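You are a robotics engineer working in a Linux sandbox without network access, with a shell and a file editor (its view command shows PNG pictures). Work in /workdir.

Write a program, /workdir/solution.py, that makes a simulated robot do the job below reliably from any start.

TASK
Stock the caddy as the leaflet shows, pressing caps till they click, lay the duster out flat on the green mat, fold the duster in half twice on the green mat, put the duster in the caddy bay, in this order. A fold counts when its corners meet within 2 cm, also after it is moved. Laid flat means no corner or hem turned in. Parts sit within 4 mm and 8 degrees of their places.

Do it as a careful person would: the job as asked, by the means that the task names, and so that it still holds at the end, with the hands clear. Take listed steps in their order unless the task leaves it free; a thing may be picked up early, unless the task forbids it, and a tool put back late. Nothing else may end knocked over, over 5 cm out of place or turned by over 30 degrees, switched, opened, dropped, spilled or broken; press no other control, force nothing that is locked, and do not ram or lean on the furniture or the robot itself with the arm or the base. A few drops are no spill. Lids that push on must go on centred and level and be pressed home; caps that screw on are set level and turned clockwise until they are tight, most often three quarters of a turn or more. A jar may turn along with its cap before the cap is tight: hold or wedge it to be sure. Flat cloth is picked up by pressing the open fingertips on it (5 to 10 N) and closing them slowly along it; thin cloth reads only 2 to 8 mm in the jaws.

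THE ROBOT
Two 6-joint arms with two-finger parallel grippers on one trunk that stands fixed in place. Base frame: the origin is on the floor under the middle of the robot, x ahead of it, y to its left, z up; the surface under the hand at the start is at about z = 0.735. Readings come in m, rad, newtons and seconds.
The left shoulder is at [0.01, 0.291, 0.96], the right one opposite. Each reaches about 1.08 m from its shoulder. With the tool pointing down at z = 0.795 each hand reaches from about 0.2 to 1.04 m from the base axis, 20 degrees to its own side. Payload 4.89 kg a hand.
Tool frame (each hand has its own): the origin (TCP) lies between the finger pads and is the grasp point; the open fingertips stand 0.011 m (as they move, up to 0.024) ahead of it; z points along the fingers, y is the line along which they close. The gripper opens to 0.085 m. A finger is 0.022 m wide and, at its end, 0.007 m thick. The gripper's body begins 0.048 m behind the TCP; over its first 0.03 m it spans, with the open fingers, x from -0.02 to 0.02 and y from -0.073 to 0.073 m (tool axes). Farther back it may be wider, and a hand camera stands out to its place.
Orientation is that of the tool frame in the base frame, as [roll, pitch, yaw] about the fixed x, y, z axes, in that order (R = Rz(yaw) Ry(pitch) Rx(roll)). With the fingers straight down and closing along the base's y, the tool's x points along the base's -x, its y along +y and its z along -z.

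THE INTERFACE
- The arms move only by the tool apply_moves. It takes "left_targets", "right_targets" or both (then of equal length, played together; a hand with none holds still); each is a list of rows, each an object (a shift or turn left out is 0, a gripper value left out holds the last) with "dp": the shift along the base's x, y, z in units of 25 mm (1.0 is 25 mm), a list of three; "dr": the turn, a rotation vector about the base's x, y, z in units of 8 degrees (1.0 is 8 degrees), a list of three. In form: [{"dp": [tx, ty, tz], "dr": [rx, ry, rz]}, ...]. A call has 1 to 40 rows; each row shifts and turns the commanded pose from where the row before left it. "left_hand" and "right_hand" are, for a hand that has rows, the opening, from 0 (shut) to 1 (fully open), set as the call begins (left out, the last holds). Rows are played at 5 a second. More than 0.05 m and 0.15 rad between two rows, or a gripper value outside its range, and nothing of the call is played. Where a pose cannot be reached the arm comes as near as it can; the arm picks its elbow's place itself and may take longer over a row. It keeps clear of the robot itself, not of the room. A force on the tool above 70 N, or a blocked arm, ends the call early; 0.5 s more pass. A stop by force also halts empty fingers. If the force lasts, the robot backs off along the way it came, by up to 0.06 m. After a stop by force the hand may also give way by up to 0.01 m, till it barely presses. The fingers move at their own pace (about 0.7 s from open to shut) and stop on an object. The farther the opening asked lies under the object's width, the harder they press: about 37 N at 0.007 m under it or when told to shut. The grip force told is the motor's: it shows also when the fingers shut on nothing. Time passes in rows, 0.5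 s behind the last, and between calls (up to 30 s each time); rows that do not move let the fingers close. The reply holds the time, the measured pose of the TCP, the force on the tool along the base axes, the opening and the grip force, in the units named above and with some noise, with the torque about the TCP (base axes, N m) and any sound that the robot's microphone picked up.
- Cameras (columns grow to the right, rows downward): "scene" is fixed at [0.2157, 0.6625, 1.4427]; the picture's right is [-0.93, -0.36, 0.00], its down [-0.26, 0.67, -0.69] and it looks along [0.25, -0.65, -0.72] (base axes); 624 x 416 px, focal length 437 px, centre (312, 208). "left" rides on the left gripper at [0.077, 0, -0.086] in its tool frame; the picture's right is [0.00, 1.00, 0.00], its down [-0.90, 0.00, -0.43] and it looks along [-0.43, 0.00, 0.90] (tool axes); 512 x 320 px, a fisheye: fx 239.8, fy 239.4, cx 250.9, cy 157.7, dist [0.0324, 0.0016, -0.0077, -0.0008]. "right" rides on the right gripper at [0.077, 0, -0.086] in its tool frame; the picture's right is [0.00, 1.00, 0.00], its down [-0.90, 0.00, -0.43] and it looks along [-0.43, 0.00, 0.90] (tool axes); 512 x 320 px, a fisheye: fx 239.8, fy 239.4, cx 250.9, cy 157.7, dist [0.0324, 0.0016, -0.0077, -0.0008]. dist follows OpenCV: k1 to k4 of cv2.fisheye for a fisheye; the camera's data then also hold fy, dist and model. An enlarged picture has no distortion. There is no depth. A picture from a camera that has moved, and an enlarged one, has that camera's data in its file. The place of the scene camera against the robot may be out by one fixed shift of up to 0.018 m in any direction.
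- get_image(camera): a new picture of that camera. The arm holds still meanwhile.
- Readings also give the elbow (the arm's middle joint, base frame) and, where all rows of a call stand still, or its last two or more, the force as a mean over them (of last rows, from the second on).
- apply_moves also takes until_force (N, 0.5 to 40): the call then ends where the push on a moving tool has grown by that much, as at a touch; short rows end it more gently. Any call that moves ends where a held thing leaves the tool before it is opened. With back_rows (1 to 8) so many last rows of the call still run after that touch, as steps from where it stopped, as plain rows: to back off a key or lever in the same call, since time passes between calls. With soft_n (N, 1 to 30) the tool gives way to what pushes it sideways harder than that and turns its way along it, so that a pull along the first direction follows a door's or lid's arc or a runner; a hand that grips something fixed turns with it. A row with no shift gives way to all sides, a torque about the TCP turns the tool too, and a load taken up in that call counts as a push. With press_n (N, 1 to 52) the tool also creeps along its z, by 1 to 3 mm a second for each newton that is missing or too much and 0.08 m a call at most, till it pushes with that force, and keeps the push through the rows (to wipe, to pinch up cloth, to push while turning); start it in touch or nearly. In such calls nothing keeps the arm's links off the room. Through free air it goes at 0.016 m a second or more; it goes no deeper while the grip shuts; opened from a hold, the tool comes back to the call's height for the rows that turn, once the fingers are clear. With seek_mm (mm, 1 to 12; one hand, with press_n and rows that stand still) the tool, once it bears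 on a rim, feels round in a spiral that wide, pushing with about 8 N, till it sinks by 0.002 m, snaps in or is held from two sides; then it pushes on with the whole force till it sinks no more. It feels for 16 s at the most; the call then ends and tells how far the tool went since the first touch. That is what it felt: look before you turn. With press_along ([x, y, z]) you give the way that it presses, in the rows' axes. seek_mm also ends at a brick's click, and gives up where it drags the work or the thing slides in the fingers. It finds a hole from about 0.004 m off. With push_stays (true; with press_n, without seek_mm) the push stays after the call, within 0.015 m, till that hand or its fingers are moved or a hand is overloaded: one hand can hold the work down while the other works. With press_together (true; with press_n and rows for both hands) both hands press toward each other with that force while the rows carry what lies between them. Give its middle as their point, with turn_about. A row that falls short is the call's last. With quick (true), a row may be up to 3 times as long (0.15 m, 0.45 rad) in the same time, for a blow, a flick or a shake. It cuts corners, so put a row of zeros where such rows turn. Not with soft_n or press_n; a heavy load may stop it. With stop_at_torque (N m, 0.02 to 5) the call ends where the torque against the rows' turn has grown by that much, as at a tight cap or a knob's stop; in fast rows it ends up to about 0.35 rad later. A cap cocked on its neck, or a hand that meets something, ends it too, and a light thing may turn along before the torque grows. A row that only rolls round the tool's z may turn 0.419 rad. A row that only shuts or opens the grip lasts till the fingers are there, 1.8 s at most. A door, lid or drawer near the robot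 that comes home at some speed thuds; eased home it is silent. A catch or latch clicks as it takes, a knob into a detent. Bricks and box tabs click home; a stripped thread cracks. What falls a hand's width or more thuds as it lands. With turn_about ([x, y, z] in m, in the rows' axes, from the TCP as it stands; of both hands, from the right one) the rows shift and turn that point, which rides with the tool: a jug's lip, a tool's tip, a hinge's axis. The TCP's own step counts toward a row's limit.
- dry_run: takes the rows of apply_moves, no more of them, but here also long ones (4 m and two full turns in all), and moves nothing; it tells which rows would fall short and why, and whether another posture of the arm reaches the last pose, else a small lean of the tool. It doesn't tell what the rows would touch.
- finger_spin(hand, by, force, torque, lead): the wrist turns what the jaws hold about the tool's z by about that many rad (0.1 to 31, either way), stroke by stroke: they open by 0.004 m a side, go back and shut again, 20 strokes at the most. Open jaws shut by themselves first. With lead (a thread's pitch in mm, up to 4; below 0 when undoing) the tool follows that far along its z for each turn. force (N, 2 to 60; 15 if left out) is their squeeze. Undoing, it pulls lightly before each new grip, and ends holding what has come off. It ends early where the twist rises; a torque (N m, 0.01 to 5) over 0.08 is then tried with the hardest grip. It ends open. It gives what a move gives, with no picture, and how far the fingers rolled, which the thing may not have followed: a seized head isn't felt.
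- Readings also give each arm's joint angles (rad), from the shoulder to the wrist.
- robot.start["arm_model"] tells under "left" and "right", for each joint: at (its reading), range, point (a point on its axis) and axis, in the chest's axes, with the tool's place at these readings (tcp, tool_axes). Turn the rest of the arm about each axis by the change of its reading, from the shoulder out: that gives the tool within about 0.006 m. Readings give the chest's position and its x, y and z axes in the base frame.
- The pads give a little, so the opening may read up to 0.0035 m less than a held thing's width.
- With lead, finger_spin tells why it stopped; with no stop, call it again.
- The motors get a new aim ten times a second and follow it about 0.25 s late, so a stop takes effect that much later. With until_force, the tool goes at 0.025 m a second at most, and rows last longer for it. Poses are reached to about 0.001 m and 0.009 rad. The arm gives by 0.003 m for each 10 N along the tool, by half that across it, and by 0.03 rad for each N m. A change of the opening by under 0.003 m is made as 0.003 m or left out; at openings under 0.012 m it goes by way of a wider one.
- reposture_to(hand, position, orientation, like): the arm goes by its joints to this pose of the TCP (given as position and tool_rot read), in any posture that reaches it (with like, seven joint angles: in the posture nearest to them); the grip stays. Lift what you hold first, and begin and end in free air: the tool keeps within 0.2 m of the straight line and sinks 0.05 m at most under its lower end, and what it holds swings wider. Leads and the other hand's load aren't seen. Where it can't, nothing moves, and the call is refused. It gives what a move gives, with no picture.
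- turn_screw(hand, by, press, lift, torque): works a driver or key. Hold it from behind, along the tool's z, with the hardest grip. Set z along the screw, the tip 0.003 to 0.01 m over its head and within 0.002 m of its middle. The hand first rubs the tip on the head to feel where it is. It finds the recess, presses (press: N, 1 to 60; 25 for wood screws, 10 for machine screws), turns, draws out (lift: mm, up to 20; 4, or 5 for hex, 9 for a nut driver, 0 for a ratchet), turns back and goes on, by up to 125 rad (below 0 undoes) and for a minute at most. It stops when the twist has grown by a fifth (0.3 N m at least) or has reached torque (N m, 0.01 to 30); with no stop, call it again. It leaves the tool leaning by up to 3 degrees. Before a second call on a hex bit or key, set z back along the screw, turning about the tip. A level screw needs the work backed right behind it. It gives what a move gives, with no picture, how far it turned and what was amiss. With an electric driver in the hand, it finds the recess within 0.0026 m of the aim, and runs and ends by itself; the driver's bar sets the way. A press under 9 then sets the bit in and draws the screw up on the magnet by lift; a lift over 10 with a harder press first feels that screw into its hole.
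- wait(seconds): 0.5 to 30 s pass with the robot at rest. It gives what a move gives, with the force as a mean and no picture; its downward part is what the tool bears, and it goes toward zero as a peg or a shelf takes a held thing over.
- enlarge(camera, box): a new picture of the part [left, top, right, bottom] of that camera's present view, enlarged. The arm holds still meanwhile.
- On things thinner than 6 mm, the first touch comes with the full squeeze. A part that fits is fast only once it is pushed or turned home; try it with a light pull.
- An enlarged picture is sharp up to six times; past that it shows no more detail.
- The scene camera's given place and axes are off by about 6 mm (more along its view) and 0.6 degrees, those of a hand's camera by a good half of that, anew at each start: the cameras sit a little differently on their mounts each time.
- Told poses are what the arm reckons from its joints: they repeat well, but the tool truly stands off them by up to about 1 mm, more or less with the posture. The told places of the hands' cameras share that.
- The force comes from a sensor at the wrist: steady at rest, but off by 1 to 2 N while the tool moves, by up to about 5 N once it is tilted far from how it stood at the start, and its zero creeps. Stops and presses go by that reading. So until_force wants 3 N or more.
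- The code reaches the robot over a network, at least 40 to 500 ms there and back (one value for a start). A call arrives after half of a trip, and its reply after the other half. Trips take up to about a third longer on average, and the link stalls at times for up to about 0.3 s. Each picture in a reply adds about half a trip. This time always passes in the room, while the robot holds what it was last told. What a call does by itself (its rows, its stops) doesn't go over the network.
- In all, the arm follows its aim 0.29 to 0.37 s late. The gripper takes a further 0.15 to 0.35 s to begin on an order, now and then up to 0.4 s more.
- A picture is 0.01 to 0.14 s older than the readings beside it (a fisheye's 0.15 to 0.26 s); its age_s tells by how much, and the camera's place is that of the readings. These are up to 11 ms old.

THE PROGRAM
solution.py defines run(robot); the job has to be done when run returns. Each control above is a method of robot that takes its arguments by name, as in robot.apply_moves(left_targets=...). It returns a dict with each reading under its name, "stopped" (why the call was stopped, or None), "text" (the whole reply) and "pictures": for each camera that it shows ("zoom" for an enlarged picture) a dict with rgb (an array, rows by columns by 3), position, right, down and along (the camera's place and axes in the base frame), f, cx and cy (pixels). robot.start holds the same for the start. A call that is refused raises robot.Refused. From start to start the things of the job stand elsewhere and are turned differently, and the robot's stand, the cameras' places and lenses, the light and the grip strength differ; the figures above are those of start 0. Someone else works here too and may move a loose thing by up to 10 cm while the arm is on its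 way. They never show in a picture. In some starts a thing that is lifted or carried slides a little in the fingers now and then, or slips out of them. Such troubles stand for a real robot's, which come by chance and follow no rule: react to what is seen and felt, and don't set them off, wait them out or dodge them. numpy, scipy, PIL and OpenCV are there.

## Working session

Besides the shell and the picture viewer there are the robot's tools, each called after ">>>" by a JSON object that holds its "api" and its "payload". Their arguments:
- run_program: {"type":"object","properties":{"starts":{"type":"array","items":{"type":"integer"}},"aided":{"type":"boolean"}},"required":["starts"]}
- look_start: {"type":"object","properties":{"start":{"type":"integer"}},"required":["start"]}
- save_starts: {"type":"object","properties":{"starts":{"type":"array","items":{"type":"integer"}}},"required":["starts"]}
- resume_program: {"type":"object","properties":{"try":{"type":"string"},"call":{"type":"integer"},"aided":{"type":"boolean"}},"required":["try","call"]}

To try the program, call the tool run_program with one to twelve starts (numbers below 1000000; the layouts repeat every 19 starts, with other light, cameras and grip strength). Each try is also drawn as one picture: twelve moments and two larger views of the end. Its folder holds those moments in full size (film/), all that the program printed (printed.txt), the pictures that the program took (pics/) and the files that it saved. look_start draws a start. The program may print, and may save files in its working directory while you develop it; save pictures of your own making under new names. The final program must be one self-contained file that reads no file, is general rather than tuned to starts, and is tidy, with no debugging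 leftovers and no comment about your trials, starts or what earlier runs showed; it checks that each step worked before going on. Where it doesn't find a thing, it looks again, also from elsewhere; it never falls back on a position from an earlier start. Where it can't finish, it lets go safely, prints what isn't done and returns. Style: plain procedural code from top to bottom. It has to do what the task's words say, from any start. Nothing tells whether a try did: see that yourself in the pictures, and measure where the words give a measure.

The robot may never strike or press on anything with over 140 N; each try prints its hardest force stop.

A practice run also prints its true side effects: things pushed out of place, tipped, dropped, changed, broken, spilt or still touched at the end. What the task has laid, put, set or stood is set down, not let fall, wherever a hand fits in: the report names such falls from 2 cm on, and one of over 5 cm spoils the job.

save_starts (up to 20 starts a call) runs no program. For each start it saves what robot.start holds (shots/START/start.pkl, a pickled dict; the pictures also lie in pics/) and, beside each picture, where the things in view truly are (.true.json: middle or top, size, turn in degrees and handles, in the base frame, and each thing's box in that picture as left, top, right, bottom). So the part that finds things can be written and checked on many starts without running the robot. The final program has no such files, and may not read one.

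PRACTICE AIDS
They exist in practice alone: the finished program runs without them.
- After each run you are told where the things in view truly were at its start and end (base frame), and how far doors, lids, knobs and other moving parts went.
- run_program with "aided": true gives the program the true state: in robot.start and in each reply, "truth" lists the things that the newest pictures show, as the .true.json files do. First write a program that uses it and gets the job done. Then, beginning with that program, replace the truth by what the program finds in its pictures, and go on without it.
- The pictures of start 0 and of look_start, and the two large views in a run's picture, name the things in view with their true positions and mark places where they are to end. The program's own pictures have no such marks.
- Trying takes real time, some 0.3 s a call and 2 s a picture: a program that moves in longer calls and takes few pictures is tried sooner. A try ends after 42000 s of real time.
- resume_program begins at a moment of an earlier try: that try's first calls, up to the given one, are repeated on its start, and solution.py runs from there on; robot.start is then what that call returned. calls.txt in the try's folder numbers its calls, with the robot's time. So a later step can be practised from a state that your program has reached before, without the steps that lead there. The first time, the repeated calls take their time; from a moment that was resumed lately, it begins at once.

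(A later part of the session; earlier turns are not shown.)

```bash
cd /workdir && cat src/p1_base.py
```

```text
"""Stock the cleaning caddy, spread the duster, fold it twice and put it in the caddy bay.

A hand's pose is six numbers: the TCP (x, y, z), the yaw of the tool, and its lean, a level
vector that points where the fingers point and is as long as their angle from straight down.
"""
import cv2
import numpy as np
from scipy import ndimage
from scipy.optimize import least_squares
from scipy.spatial import ConvexHull
from scipy.spatial.transform import Rotation

TABLE = 0.735
OPEN = 0.085
CLEAR = 0.93
UP = np.array([0.0, 0.0, 1.0])
SIDE = {"left": 1, "right": -1}
OTHER = {"left": "right", "right": "left"}
DOWN = np.diag([-1.0, 1.0, -1.0])
LENS = np.array([0.077, 0.0, -0.086])
LENS_AXES = np.array([[0.0, -0.903, -0.43], [1.0, 0.0, 0.0], [0.0, -0.43, 0.903]])

# Hue from and to, in degrees, and the least and most saturation.
PAINTS = {"red": (345, 17, 0.45, 2), "orange": (17, 30, 0.62, 2), "brown": (25, 41, 0.42, 0.75),
          "yellow": (38, 64, 0.55, 2), "green": (78, 122, 0.40, 2), "mat": (112, 160, 0.17, 0.45),
          "teal": (160, 198, 0.25, 2), "blue": (198, 240, 0.20, 2)}

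bot = {}


# ---------------------------------------------------------------- geometry

def heading(angle):
    return np.array([np.cos(angle), np.sin(angle), 0.0])


def bearing(vector):
    return np.arctan2(vector[1], vector[0])


def spin(angle):
    return Rotation.from_rotvec([0.0, 0.0, angle]).as_matrix()


def wrap(angle, period=2 * np.pi):
    return (angle + period / 2) % period - period / 2


def length(vector):
    return np.linalg.norm(vector, axis=-1)


def unit(vector):
    return vector / (length(vector)[..., None] + 1e-12)


def at_height(point, z):
    return np.array([point[0], point[1], z])


def pose(point, yaw=0.0, lean=0.0, toward=None):
    """The fingers lean toward the bearing given, or else away from the hand's camera."""
    way = heading(yaw if toward is None else toward)
    return np.array([*point, yaw, lean * way[0], lean * way[1]])


def shifted(start, shift):
    return start + np.array([*shift, 0.0, 0.0, 0.0])


def raised(where, z):
    return np.array([where[0], where[1], z, *where[3:]])


def tool_axes(where):
    return Rotation.from_rotvec([where[5], -where[4], 0.0]).as_matrix() @ spin(where[3]) @ DOWN


def fingertips(where):
    return where[:3] + 0.024 * tool_axes(where)[:, 2]


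def on_tips(point, yaw, lean):
    """The pose at which the shut fingertips are at the point."""
    where = np.array([0.0, 0.0, 0.0, yaw, lean[0], lean[1]])
    return shifted(where, point - fingertips(where))


# ---------------------------------------------------------------- readings and moves

def here(hand):
    now = bot["now"]
    axes = Rotation.from_euler("xyz", now[hand + "_tool_rot"]).as_matrix()
    lean = unit(axes[:2, 2]) * np.arccos(np.clip(-axes[2, 2], -1, 1))
    twist = Rotation.from_rotvec([lean[1], -lean[0], 0.0]).as_matrix().T @ axes @ DOWN
    joints = now[hand + "_joint angles"]
    wound = SIDE[hand] * (joints[6] - joints[0])
    return np.array([*now[hand + "_position"], wound + wrap(bearing(twist[:, 0]) - wound), *lean])


def gap(hand):
    return bot["now"][hand + "_gripper_width"]


def force(hand):
    return np.array(bot["now"][hand + "_force"])


def easy_yaw(hand, point):
    """The yaw at which the wrist stands in the middle of its range."""
    reach = point[:2] - shoulder(hand)[:2]
    return bearing(reach) + SIDE[hand] * np.arcsin(min(1.0, 0.13 / length(reach)))


def rows_through(start, path):
    rows = []
    for before, after in zip([start, *path], path):
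        turn = Rotation.from_matrix(tool_axes(after) @ tool_axes(before).T).as_rotvec()
        rows.append({"dp": ((after[:3] - before[:3]) / 0.025).tolist(),
                     "dr": (turn / np.radians(8)).tolist()})
    return rows


def play(paths, jaws=None, **options):
    """Run the hands through lists of poses; returns why they were stopped, or None."""
    rows = {hand: rows_through(here(hand), path) for hand, path in paths.items()}
    for hand, opening in (jaws or {}).items():
        options[hand + "_hand"] = float(np.clip(opening / OPEN, 0, 1))
    count = len(next(iter(rows.values())))
    calls = -(-count // 40)
    for k in range(calls):
        part = slice(k * count // calls, (k + 1) * count // calls)
        targets = {hand + "_targets": rows[hand][part] for hand in rows}
        bot["now"] = bot["robot"].apply_moves(**targets, **options)
        bot["clicks"] += sum(line.startswith("heard") and ("snap" in line or "click" in line)
                             for line in bot["now"]["text"].splitlines())
        stopped = bot["now"]["stopped"]
        if stopped and ("passed its limit" in stopped or "blocked" in stopped):
            raise RuntimeError("an arm ran into something")
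        if stopped:
            return stopped
    return None


def line(starts, goals, step=0.045, turn=0.13, ease=0.0):
    """Straight paths of equal length; ease, up to 1, softens their start and end."""
    need = max(max(length(goals[h][:3] - starts[h][:3]) / step,
                   (abs(goals[h][3] - starts[h][3]) + length(goals[h][4:] - starts[h][4:])) / turn)
               for h in goals)
    count = max(1, int(np.ceil(need * (1 + ease))))
    share = np.arange(1, count + 1) / count
    share = share - ease * np.sin(2 * np.pi * share) / (2 * np.pi)
    return {h: [starts[h] + s * (goals[h] - starts[h]) for s in share] for h in goals}


def route(stops, **pace):
    """One path through several sets of goals."""
    starts = {hand: here(hand) for hand in stops[0]}
    paths = {hand: [] for hand in starts}
    for goals in stops:
        for hand, part in line(starts, goals, **pace).items():
            paths[hand] += part
        starts = goals
    return paths


def move(*stops, jaws=None, **pace):
    """Go through the goals; False if something left the fingers on the way."""
    if play(route(stops, **pace), jaws):
        return False
    for _ in range(2):
        if max(length(here(hand)[:3] - goal[:3]) for hand, goal in stops[-1].items()) < 0.015:
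            return True
        play(route(stops[-1:], step=0.02))
    raise RuntimeError("a hand can't get to where it is needed")


def short_hands(*stops):
    paths = route(stops, step=0.25, turn=0.6)
    targets = {hand + "_targets": rows_through(here(hand), paths[hand]) for hand in paths}
    text = bot["robot"].dry_run(**targets)["text"]
    if "every row is in reach" in text:
        return []
    return [hand for hand in paths if hand + " hand would" in text] or list(paths)


def reachable(*stops):
    return not short_hands(*stops)


def shoulder(hand):
    return np.array([0.06, 0.42 * SIDE[hand], 0.96])


def eased(hand, where, level_pads):
    """The pose leaning a little more, so that a far wrist comes nearer and one at the body moves off."""
    wrist = where[:3] - 0.26 * tool_axes(where)[:, 2]
    change = np.zeros(3)
    if length(wrist - shoulder(hand)) > 0.80:
        change = unit(at_height(wrist - shoulder(hand), 0.0))
    elif wrist[0] < 0.36:
        change = heading(np.pi)
    if level_pads:
        change = heading(where[3]) * np.sign(change @ heading(where[3]))
    return on_tips(fingertips(where), where[3], where[4:] + 0.1 * change[:2])


def within_reach(*stops, level_pads=False):
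    """The goals, with the hands leaning as they must to get there; None if no lean will do."""
    for _ in range(5 if level_pads else 9):
        short = short_hands(*stops)
        if not short:
            return stops
        stops = [{hand: eased(hand, where, level_pads) if hand in short else where for hand, where in goals.items()}
                 for goals in stops]
    return None


def stay(hands, rows=2, jaws=None, **options):
    return play({hand: [here(hand)] * rows for hand in hands}, jaws, **options)


def set_jaws(jaws):
    stay(list(jaws), 2, jaws)


def feel(goals, newtons, step=0.005):
    """Creep toward the goals; True if something was met on the way."""
    return play(route([goals], step=step), until_force=newtons) is not None


def parked(hand):
    return pose([0.46, 0.50 * SIDE[hand] + 0.08, 1.10])


def park(*hands):
    """Rise clear of everything on the table, then go aside."""
    lifted = {hand: here(hand) for hand in hands}
    for where in lifted.values():
        where[2] = max(where[2], 0.95)
    move(lifted, {hand: parked(hand) for hand in hands})


# ---------------------------------------------------------------- cameras

def corrected(view, mount):
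    """The view with its camera shifted and turned by mount, in the tool's axes."""
    told = np.array([view["right"], view["down"], view["along"]]).T
    return dict(view, origin=view["position"] + view["tool"] @ mount[:3],
                axes=Rotation.from_rotvec(view["tool"] @ mount[3:]).as_matrix() @ told)


def project(view, points):
    x, y, z = np.moveaxis((points - view["origin"]) @ view["axes"], -1, 0)
    if view.get("model") != "fisheye":
        z = np.maximum(z, 1e-4)
        return np.stack([view["cx"] + view["f"] * x / z, view["cy"] + view["f"] * y / z], -1)
    off = np.hypot(x, y) + 1e-12
    angle = np.arctan2(off, z)
    scale = angle * np.polyval([*view["dist"][::-1], 1.0], angle ** 2) / off
    return np.stack([view["cx"] + view["f"] * x * scale, view["cy"] + view["fy"] * y * scale], -1)


def look(hand, point, size):
    """An enlarged picture of a field of that size round the point."""
    where = here(hand)
    axes = tool_axes(where)
    lens = dict(bot["lens"][hand], origin=where[:3] + axes @ LENS, axes=axes @ LENS_AXES)
    half = min(158.0, lens["f"] * np.arctan(size / 2 / length(point - lens["origin"])))
    u, v = np.clip(project(lens, point), half, np.array([512, 320]) - half)
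    box = [float(edge) for edge in (u - half, v - half, u + half, v + half)]
    picture = bot["robot"].enlarge(camera=hand, box=box)["pictures"]["zoom"]
    view = dict(picture, tool=axes, size=size, colour=picture["rgb"].astype(np.float32) * bot["balance"][hand])
    log_view(view)
    return corrected(view, bot["mount"][hand])


def viewpoint(point, distance, yaw=0.0, slant=0.0, toward=None):
    """The pose from which the camera sees the point clear of the fingers, at that slant from above."""
    where = pose([0.0, 0.0, 0.0], yaw, slant, toward)
    where[4:] -= 0.15 * heading(yaw)[:2]
    where[:3] = point - tool_axes(where) @ (LENS + distance * np.array([-np.sin(0.15), 0.0, np.cos(0.15)]))
    return where


def go_and_face(hand, point, distance, yaw=0.0, slant=0.0, toward=None):
    """Rise, and go to that viewpoint or one like it that is in reach."""
    risen = raised(here(hand), max(CLEAR, here(hand)[2]))
    goals = [viewpoint(point, distance, yaw + turn, slant * share, toward)
             for share in (1.0, 0.6) for turn in (0.0, 0.7, -0.7, 1.4, -1.4)]
    goals += [viewpoint(point, distance, yaw, slant + more) for more in (0.3, 0.6)]
    goal = next((goal for goal in goals if reachable({hand: risen}, {hand: goal})), None)
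    if goal is not None:
        move({hand: risen}, {hand: goal})
        stay([hand], 1)


def look_from(hand, point, distance, yaw=0.0, slant=0.0, toward=None, field=0.74):
    """A picture from that viewpoint; field is its size as a share of the distance."""
    go_and_face(hand, point, distance, yaw, slant, toward)
    return look(hand, point, field * distance)


def sample(image, pixels):
    pixels = pixels.astype(np.float32)
    return cv2.remap(image, pixels[..., 0], pixels[..., 1], cv2.INTER_LINEAR)


def plan_view(view, centre, half, z, cell=0.001):
    """The picture laid out on a level plane: its colours, and the place of each cell."""
    steps = np.arange(half, -half, -cell)
    x, y = np.meshgrid(centre[0] + steps, centre[1] + steps, indexing="ij")
    places = np.stack([x, y, np.full_like(x, z)], -1)
    return sample(view["colour"], project(view, places)), places


def tint(colour):
    """Hue in degrees, saturation from 0 to 1, and brightness."""
    soft = cv2.GaussianBlur(colour, (3, 3), 0)
    return np.moveaxis(cv2.cvtColor(soft, cv2.COLOR_RGB2HSV), -1, 0)


def paint(colour, name):
    hue, saturation, brightness = tint(colour)
    if name == "black":
        return brightness < 0.3 * np.percentile(brightness, 90)
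    hue_from, hue_to, least, most = PAINTS[name]
    return ((hue - hue_from) % 360 < (hue_to - hue_from) % 360) & (least < saturation) & (saturation < most) & (brightness > 20)


def largest(mask):
    labels, count = ndimage.label(mask)
    if count == 0:
        return mask
    return labels == 1 + np.argmax(np.bincount(labels.ravel())[1:])


def on_level(view, pixel, z):
    """Where the line of sight through a pixel meets that height."""
    ray = view["axes"] @ [pixel[0] - view["cx"], pixel[1] - view["cy"], view["f"]]
    return view["origin"] + ray * (z - view["origin"][2]) / min(ray[2], -1e-6)
```

```bash
cd /workdir && cat src/p3_cloth.py && cat src/m_x.py && cat src/dev_head.py
```

```text
# ---------------------------------------------------------------- seeing the mat and the duster

CLOTH = 0.296
MAT_TOP = 0.737


def mat_point(along, across, z=MAT_TOP):
    return at_height(bot["mat"]["centre"], z) + spin(bot["mat"]["yaw"]) @ [along, across, 0.0]


def locate_mat():
    for x, y in ((0.55, 0.22), (0.50, 0.05), (0.60, 0.40), (0.40, 0.22)):
        spot = np.array([x, y, MAT_TOP])
        for _ in range(2):
            colour, places = plan_view(look_from("left", spot, 0.55, field=1.15), spot, 0.36, MAT_TOP, 0.002)
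            green = largest(ndimage.binary_opening(paint(colour, "mat"), iterations=3))
            log_picture("mat", colour * (1 - 0.5 * green[..., None]))
            if green.sum() < 5000:
                break
            centre, sides, angle = cv2.minAreaRect((places[green][:, :2] * 1000).astype(np.float32))
            spot = at_height(np.array(centre) / 1000, MAT_TOP)
            log("mat", spot.round(3), np.round(sides), round(angle, 1))
            if 385 < min(sides) and max(sides) < 440:
                handy = np.clip([0.52, 0.15, MAT_TOP], spot - [0.035, 0.03, 0.0], spot + [0.02, 0.0, 0.0])
                bot["mat"] = {"middle": spot, "centre": handy, "yaw": wrap(np.radians(angle), np.pi / 2)}
                return
    raise RuntimeError("the green mat is not to be seen")


def duster_outline(view, centre, z=MAT_TOP + 0.002):
    """The duster's outline on a level plane, anticlockwise with a point every millimetre."""
    colour, places = plan_view(view, centre, 0.30, z)
    mask = ndimage.binary_fill_holes(largest(ndimage.binary_opening(paint(colour, "yellow"), iterations=2)))
    log_picture("plan", colour)
    if mask.sum() < 4000:
        return None
    cells = max(cv2.findContours(mask.astype(np.uint8), cv2.RETR_EXTERNAL, cv2.CHAIN_APPROX_NONE)[0], key=len)[:, 0]
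    rim = ndimage.gaussian_filter1d(places[cells[:, 1], cells[:, 0], :2], 1.2, axis=0, mode="wrap")
    if area(rim) < 0:
        rim = rim[::-1]
    rim = np.vstack([rim, rim[:1]])
    run = np.concatenate([[0.0], np.cumsum(length(np.diff(rim, axis=0)))])
    marks = np.arange(0.0, run[-1], 0.001)
    return np.stack([np.interp(marks, run, rim[:, 0]), np.interp(marks, run, rim[:, 1])], -1)


def view_duster():
    """Both hands rise clear, and the left one looks down on the mat; returns the duster's outline."""
    centre = bot["mat"]["centre"]
    move({hand: raised(here(hand), max(0.90, here(hand)[2])) for hand in SIDE},
         {"left": viewpoint(centre, 0.55), "right": parked("right")}, jaws={"left": OPEN})
    stay(["left"], 1)
    rim = duster_outline(look("left", centre, 0.52), centre)
    log_truth("view", None)
    return rim


def cross(a, b):
    return a[..., 0] * b[..., 1] - a[..., 1] * b[..., 0]


def area(rim):
    return cross(rim, np.roll(rim, -1, axis=0)).sum() / 2


def rim_at(rim, mark):
    return rim[mark % len(rim)]


def stretch_of(rim, first, last):
    return rim_at(rim, np.arange(first, first + (last - first) % len(rim) + 1))


def bulge(points):
    return np.abs(cross(unit(points[-1] - points[0]), points - points[0])).max()


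def tip_at(rim, mark):
    """A tip of the outline: its point, its two arms, the angle between them and the way that halves it."""
    back, ahead = (unit(rim_at(rim, mark + 42 * sense) - rim_at(rim, mark + 6 * sense)) for sense in (-1, 1))
    angle = (bearing(back) - bearing(ahead)) % (2 * np.pi)
    return {"mark": mark, "point": rim[mark], "back": back, "ahead": ahead, "angle": angle,
            "inward": heading(bearing(ahead) + angle / 2)[:2]}


def tips_of(rim, arm=28):
    before, after = unit(rim - np.roll(rim, arm, axis=0)), unit(np.roll(rim, -arm, axis=0) - rim)
    turn = np.arctan2(cross(before, after), (before * after).sum(-1))
    marks = np.flatnonzero((turn > 0.7) & (turn == ndimage.maximum_filter1d(turn, 2 * arm, mode="wrap")))
    return [tip_at(rim, mark) for mark in marks]


def likely_edges(rim):
    """Pairs of tips that may be the two ends of one hem, the likeliest first."""
    found = []
    for first in tips_of(rim):
        for last in tips_of(rim):
            span, along = length(last["point"] - first["point"]), unit(last["point"] - first["point"])
            skews = np.arccos(np.clip([first["ahead"] @ along, -last["back"] @ along], -1, 1))
            oddness = np.abs(np.array([first["angle"], last["angle"]]) - np.pi / 2)
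            if 0.21 < span < 0.315 and skews.max() < 0.45 and oddness.min() < 0.35 and oddness.max() < 1.1:
                found.append((skews.sum() + oddness.sum() + 15 * abs(span - CLOTH) + 0.4 * along[1], first, last))
    found.sort(key=lambda entry: entry[0])
    log("edges", [(round(flaw, 2), a["point"].round(2), b["point"].round(2)) for flaw, a, b in found])
    return [(first, last) for _, first, last in found]


def four_corners(rim):
    """The marks of the outline's points nearest the corners of the rectangle round it, anticlockwise."""
    box = cv2.boxPoints(cv2.minAreaRect((rim * 1000).astype(np.float32))) / 1000.0
    if area(box) < 0:
        box = box[::-1]
    outward = unit(unit(box - np.roll(box, 1, axis=0)) + unit(box - np.roll(box, -1, axis=0)))
    return np.argmax(rim @ outward.T, axis=0)


def lies_flat(rim):
    marks = four_corners(rim)
    edges = [stretch_of(rim, a, b) for a, b in zip(marks, np.roll(marks, -1))]
    spans = [length(edge[-1] - edge[0]) for edge in edges]
    log("flat?", round(area(rim) / CLOTH ** 2, 3), np.round(spans, 3), np.round([bulge(e) for e in edges], 3))
    return (area(rim) > 0.93 * CLOTH ** 2 and min(spans) > CLOTH - 0.022
            and max(bulge(edge) for edge in edges) < 0.016)


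# ---------------------------------------------------------------- pinching and laying

def holds_cloth(hand):
    return 0.0006 < gap(hand) < 0.02


def pinch(goals, opening=0.04, slack=0.0, layers=1):
    """Press the open fingertips on the cloth at these poses, close them along it, and shut them clear of the table."""
    hands = list(goals)
    stops = within_reach({h: raised(goals[h], 0.88) for h in hands}, goals, level_pads=True)
    if not stops:
        return False
    move(*stops, jaws={h: opening for h in hands})
    for hand in hands:
        feel({hand: raised(here(hand), 0.752)}, 4)
    for _ in range(5):
        stay(hands, 4, press_n=7)
        log("press", [force(h)[2] for h in hands])
        if min(force(h)[2] for h in hands) > 4:
            if slack:
                play(route([{h: shifted(here(h), slack * unit(here(OTHER[h])[:3] - here(h)[:3])) for h in hands}], step=0.004), press_n=7)
            stay(hands, 3, {h: 0.004 + 0.004 * layers for h in hands}, press_n=7)
            move({h: shifted(here(h), 0.005 * UP) for h in hands})
            set_jaws({h: 0.0 for h in hands})
            break
    log("pinched", [gap(h) for h in hands], [round(here(h)[2], 4) for h in hands])
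    return all(holds_cloth(h) for h in hands)


def let_go():
    """Open both hands and draw them off the cloth, back along the fingers and then up."""
    set_jaws({hand: max(0.02, gap(hand)) for hand in SIDE})
    away = {hand: shifted(here(hand), [*(-0.04 * unit(here(hand)[4:]) * (length(here(hand)[4:]) > 0.15)), 0.02]) for hand in SIDE}
    play(route([away, {hand: shifted(away[hand], 0.06 * UP) for hand in SIDE}], step=0.015))


def grip_across(spot, way, liked, z=0.772):
    """The pose for a pinch at the spot, with the fingers closing along that way and a yaw near the liked one."""
    return pose(at_height(spot, z), liked + wrap(bearing(way) + np.pi / 2 - liked, np.pi))


def stretch():
    """Draw the hands apart until the cloth between them is just taut; returns the span between the fingertips."""
    left, right = here("left"), here("right")
    way = unit(left[:3] - right[:3])
    feel({"left": shifted(left, way * (0.45 - length(left[:3] - right[:3])))}, 4)
    span = length(fingertips(here("left")) - fingertips(here("right"))) - 0.006
    log("span", round(span, 3), force("left"), force("right"), gap("left"), gap("right"))
    return span


def pair_poses(along, height, span, yaws, tip=0.42):
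    """Both hands side by side over the mat, leaning in toward each other and, by tip, back."""
    return {hand: on_tips(mat_point(along, side * span / 2, MAT_TOP + height), yaws[hand],
                          spin(bot["mat"]["yaw"]) @ [-tip, -side * 0.42, 0.0]) for hand, side in SIDE.items()}


def carry(*stops, **pace):
    """Move what the hands hold through the goals; False if they are out of reach or it slips."""
    stops = within_reach(*stops)
    return bool(stops) and move(*stops, **pace)


def lay_out(twists=(0.0, 0.0)):
    """Both hands hold the duster: lift it, pull it taut and draw it out over the mat from near to far.

    The left hand has turned by the twists when the duster hangs and when it lies, the right one the other way."""
    left, right = here("left"), here("right")
    span = length((left - right)[:2]) - 0.01
    turn = wrap(bot["mat"]["yaw"] + np.pi / 2 - bearing(left - right))
    hanging, lying = ({"left": left[3] + turn + twist, "right": right[3] + turn - twist} for twist in twists)
    if not carry({h: shifted(here(h), 0.05 * UP) for h in SIDE}, pair_poses(-0.10, 0.33, span, hanging, 0.2), step=0.03, ease=0.5):
        return
    span = stretch()
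    log_truth("stretched", "left")
    if holds_cloth("left") and holds_cloth("right") and carry(pair_poses(-0.22, 0.30, span, hanging), step=0.025, ease=1.0):
        stay(list(SIDE), 3)
        carry(pair_poses(-0.12, 0.225, span, hanging), pair_poses(0.075, 0.04, span, lying),
              pair_poses(0.125, 0.014, span, lying), step=0.02)


def trail_out(yaw):
    """Lower the hanging duster while drawing it across the mat; returns the way in which its lowest tip trails."""
    way = unit(mat_point(0.35, 0.94) - mat_point(0.0, 0.0))
    start = here("right")
    for back in (0.0, 0.05, 0.10):
        top, middle, low = (on_tips(mat_point(0.0, 0.0, MAT_TOP + height) + (run - back) * way, yaw, lean * way)
                            for run, height, lean in ((0.12, 0.385, 0.7), (-0.15, 0.255, 0.5), (-0.24, 0.17, 0.4)))
        risen = pose(at_height(0.7 * start + 0.3 * top, 1.20), (start[3] + yaw) / 2, 0.5, bearing(top[:3] - shoulder("right")))
        stops = within_reach(*({"right": where} for where in (shifted(start, 0.12 * UP), risen, top, middle, low)))
        if stops:
            break
    if stops and move(*stops[:3], step=0.035, ease=0.8):
        stay(["right"], 3)
        log_truth("hangs", "right")
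        if move(*stops[3:], step=0.02):
            return way
    return None


def take_trailing_hem():
    """Trail the duster over the mat until a corner shows at its end; the left hand pinches the hem near that."""
    centre = mat_point(0.0, -0.03)
    first = here("right")[3]
    sense = 1 if first < easy_yaw("right", centre) else -1
    for turn in (0.0, 1.4, 2.8):
        move({"left": parked("left")})
        way = trail_out(first + sense * turn)
        rim = None if way is None else duster_outline(look_from("left", centre, 0.42, -0.9, field=0.9), centre)
        log_truth("trails", "right")
        if rim is None:
            return False
        reach = (rim @ way[:2]).max()
        hems = [(bulge(hem) + 0.02 * abs(tip["angle"] - np.pi / 2) - 0.1 * hem[-1] @ way[:2], tip["mark"] + 55 * sense)
                for tip in tips_of(rim) if tip["point"] @ way[:2] > reach - 0.015 and abs(tip["angle"] - np.pi / 2) < 0.35
                for sense in (-1, 1) for hem in [rim_at(rim, tip["mark"] + sense * np.arange(4, 58))] if bulge(hem) < 0.004]
        log("hems", hems)
        if hems:
            hem = tip_at(rim, min(hems)[1] % len(rim))
            return pinch({"left": grip_across(hem["point"] + 0.017 * hem["inward"], hem["inward"], -0.6)})
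    return False


def open_by_trailing(rim, attempt):
    """Hang the duster up by one of its tips, and take it again near the corner that hangs lowest."""
    middle = rim.mean(0)
    tips = sorted(tips_of(rim), key=lambda tip: 0.03 * abs(tip["angle"] - np.pi / 2) - length(tip["point"] - middle)
                  + 0.3 * length(tip["point"] - shoulder("right")[:2]))
    spots = [(tip["point"] + 0.02 * tip["inward"], tip["inward"]) for tip in tips
             if length(tip["point"] - shoulder("right")[:2]) < 0.91][:2] + [(middle, heading(attempt))]
    spot, way = spots[attempt % len(spots)]
    move({"left": parked("left")})
    if pinch({"right": grip_across(spot, way, easy_yaw("right", spot), 0.80)}) and take_trailing_hem():
        lay_out()


def lay_by_edge(first, last):
    """Take the duster up by both ends of a hem and lay it out; False if the hands can't get at them."""
    along = unit(last["point"] - first["point"])
    turns_over = along @ heading(1.2)[:2] < 0
    tips = dict(zip(SIDE, (first, last) if turns_over else (last, first)))
    facing = bearing(tips["left"]["point"] - tips["right"]["point"]) - np.pi / 2
    opening, inset, slack = bot.get("variant", (0.04, 0.002, 0.012))
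    twists = (np.pi / 4, np.pi / 2) if turns_over else (-np.pi / 4, 0.0)
    grips = {hand: grip_across(tip["point"] + (opening / 2 + inset) * tip["inward"], tip["inward"],
                               facing - SIDE[hand] * (np.pi / 2 + twists[0])) for hand, tip in tips.items()}
    log("edge lay", "flip" if turns_over else "same", opening, inset, slack)
    if not within_reach({h: raised(grips[h], 0.88) for h in SIDE}, grips, level_pads=True):
        return False
    if pinch(grips, opening, slack):
        lay_out(twists)
    return True


def spread_duster(rim):
    """Lay the duster flat on the mat; returns its outline."""
    trailings, before = 0, 0.0
    for attempt in range(12):
        share = area(rim) / CLOTH ** 2
        if not (share > min(0.7, max(0.4, before + 0.03)) and any(lay_by_edge(*edge) for edge in likely_edges(rim))):
            open_by_trailing(rim, trailings)
            trailings, share = trailings + 1, 0.0
        before = share
        log_truth("before release", "left")
        let_go()
        rim = view_duster()
        if rim is None:
            raise RuntimeError("the duster is lost")
        if lies_flat(rim):
            return rim
        log_stop(attempt)
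    raise RuntimeError("the duster does not lie flat")
V = {"a": (0.04, 0.002, 0), "b": (0.04, 0.002, 0.012), "c": (0.036, 0.008, 0.012), "d": (0.046, -0.004, 0.012)}
LISTS = {0: "abcd", 1: "bcda", 18: "cdab", 6: "dabc"}
def run(robot):
    robot = begin(robot); robot.get_image(camera="scene")
    c = np.array(TRUTH["duster"]["centre"])
    try:
        park("left", "right"); calibrate("left"); locate_mat()
        move({"left": parked("left")})
        rim = duster_outline(look_from("right", c, 0.35, easy_yaw("right", c)), c, 0.748)
        todo = list(LISTS[startno() % 19]); todo = todo[-1:] + todo; n = 0
        for _ in range(8):
            if not todo: break
            bot["variant"] = V[todo[0]]
            if area(rim) > 0.4 * CLOTH ** 2 and any(lay_by_edge(*e) for e in likely_edges(rim)): todo.pop(0)
            else: open_by_trailing(rim, n); n += 1
            log_truth("before release", "left")
            let_go()
            rim = view_duster(); lies_flat(rim)
    except Exception:
        log(traceback.format_exc()[-400:])
import os, time, pickle, traceback
_log = open("log.txt", "a"); _t0 = time.time(); _n = [0]
def log(*a): print(f"[{bot['now']['t']:.0f} w{time.time()-_t0:.0f} c{_n[0]}]", *a, file=_log, flush=True)
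def log_picture(name, colour): cv2.imwrite(f"{name}_{_n[0]:03d}.png", np.clip(colour, 0, 255).astype(np.uint8)[..., ::-1])
TAG = [""]
def log_view(view):
    d = {k: v for k, v in view.items() if k not in ("rgb", "colour")}
    d["png"] = cv2.imencode(".png", view["rgb"])[1]; d["tag"] = TAG[0]; d["truth"] = dict(TRUTH); d["now"] = {k: v for k, v in bot["now"].items() if k.startswith(("left_", "right_"))}
    d["mount"] = dict(bot["mount"]); d["balance"] = dict(bot["balance"])
    os.makedirs("views", exist_ok=True); pickle.dump(d, open(f"views/{_n[0]:03d}.pkl", "wb"))
TRUTH = {}
def log_truth(tag, hand):
    if not TRUTH: return
    if hand: bot["robot"].get_image(camera="scene")
    d = TRUTH.get("duster")
    if d:
        k = np.array(d["own_corners"])
        log(" T", tag, d["lies_open"], d["top_z"], np.round((k - (here(hand)[:3] if hand else 0)) * 1000).astype(int).tolist())
TN = {'bottle':'cleaner bottle','tube':'swab tube','brush':'dusting brush','blower':'air blower'}
def log_error(name, item):
    t = TRUTH.get(TN.get(name, name))
    if t: log(" T err", ((middle_of(item) - t["centre"]) * 1000).round(1), t["tilt"])
def log_caddy(name):
    t = TRUTH.get("caddy bay")
    if t: log(" T caddy", ((bot["caddy"]["place"] - t["top"]) * 1000).round(1)[:2], np.degrees(wrap(bearing(bot["caddy"]["axes"][:, 0]) - np.radians(t["yaw"] + 90))).round(1))
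def log_held(name, held):
    t = TRUTH.get(TN.get(name, name))
    if t: log(" T held", ((np.array(t["centre"]) - middle_of(held)) @ tool_axes(here("right")) * 1000).round(1), t["tilt"])
def log_placed(name):
    if not TRUTH: return
    bot["robot"].get_image(camera="right"); t = TRUTH.get(TN.get(name, name))
    log(" T placed", name, ((np.array(t["centre"]) - socket_point(name)) @ bot["caddy"]["axes"] * 1000).round(1), t["tilt"])
def startno(): return int(os.getcwd().split("start")[-1].split("_")[0])
class Spy:
    def __init__(s, r):
        s.r = r; s.start = r.start; s.Refused = r.Refused; s.seen(r.start)
    def seen(s, got):
        for t in got.get("truth") or []: TRUTH[t["name"]] = t
    def __getattr__(s, name):
        def call(**k):
            got = getattr(s.r, name)(**k); _n[0] += 1; s.seen(got)
            if got.get("stopped") and "as was asked" not in got["stopped"]: log("STOP", got["stopped"][:260])
            if name == "dry_run":
                if "every row" not in got["text"]: log("DRY", got["text"][:140])
            elif name not in ("enlarge", "get_image"):
                for l in got["text"].split("\n"):
                    if not l.startswith(("t:", "left_", "right_", "chest", "stopped", "left joints allow", "right joints allow", "stops so far")): log("TXT", l[:220])
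            return got
        return call
def begin(robot):
    robot = Spy(robot)
    lens = {h: robot.start["pictures"].get(h) or robot.get_image(camera=h)["pictures"][h] for h in SIDE}
    bot.update(robot=robot, now=robot.start if "left_position" in robot.start else robot.r.wait(seconds=0.5), lens=lens,
               survey=[], clicks=0, stocked=[], mount={h: np.zeros(6) for h in SIDE}, balance={h: np.ones(3, np.float32) for h in SIDE})
    return robot
def log_stop(attempt):
    if attempt >= bot.get("most", 99): raise RuntimeError("enough")
```

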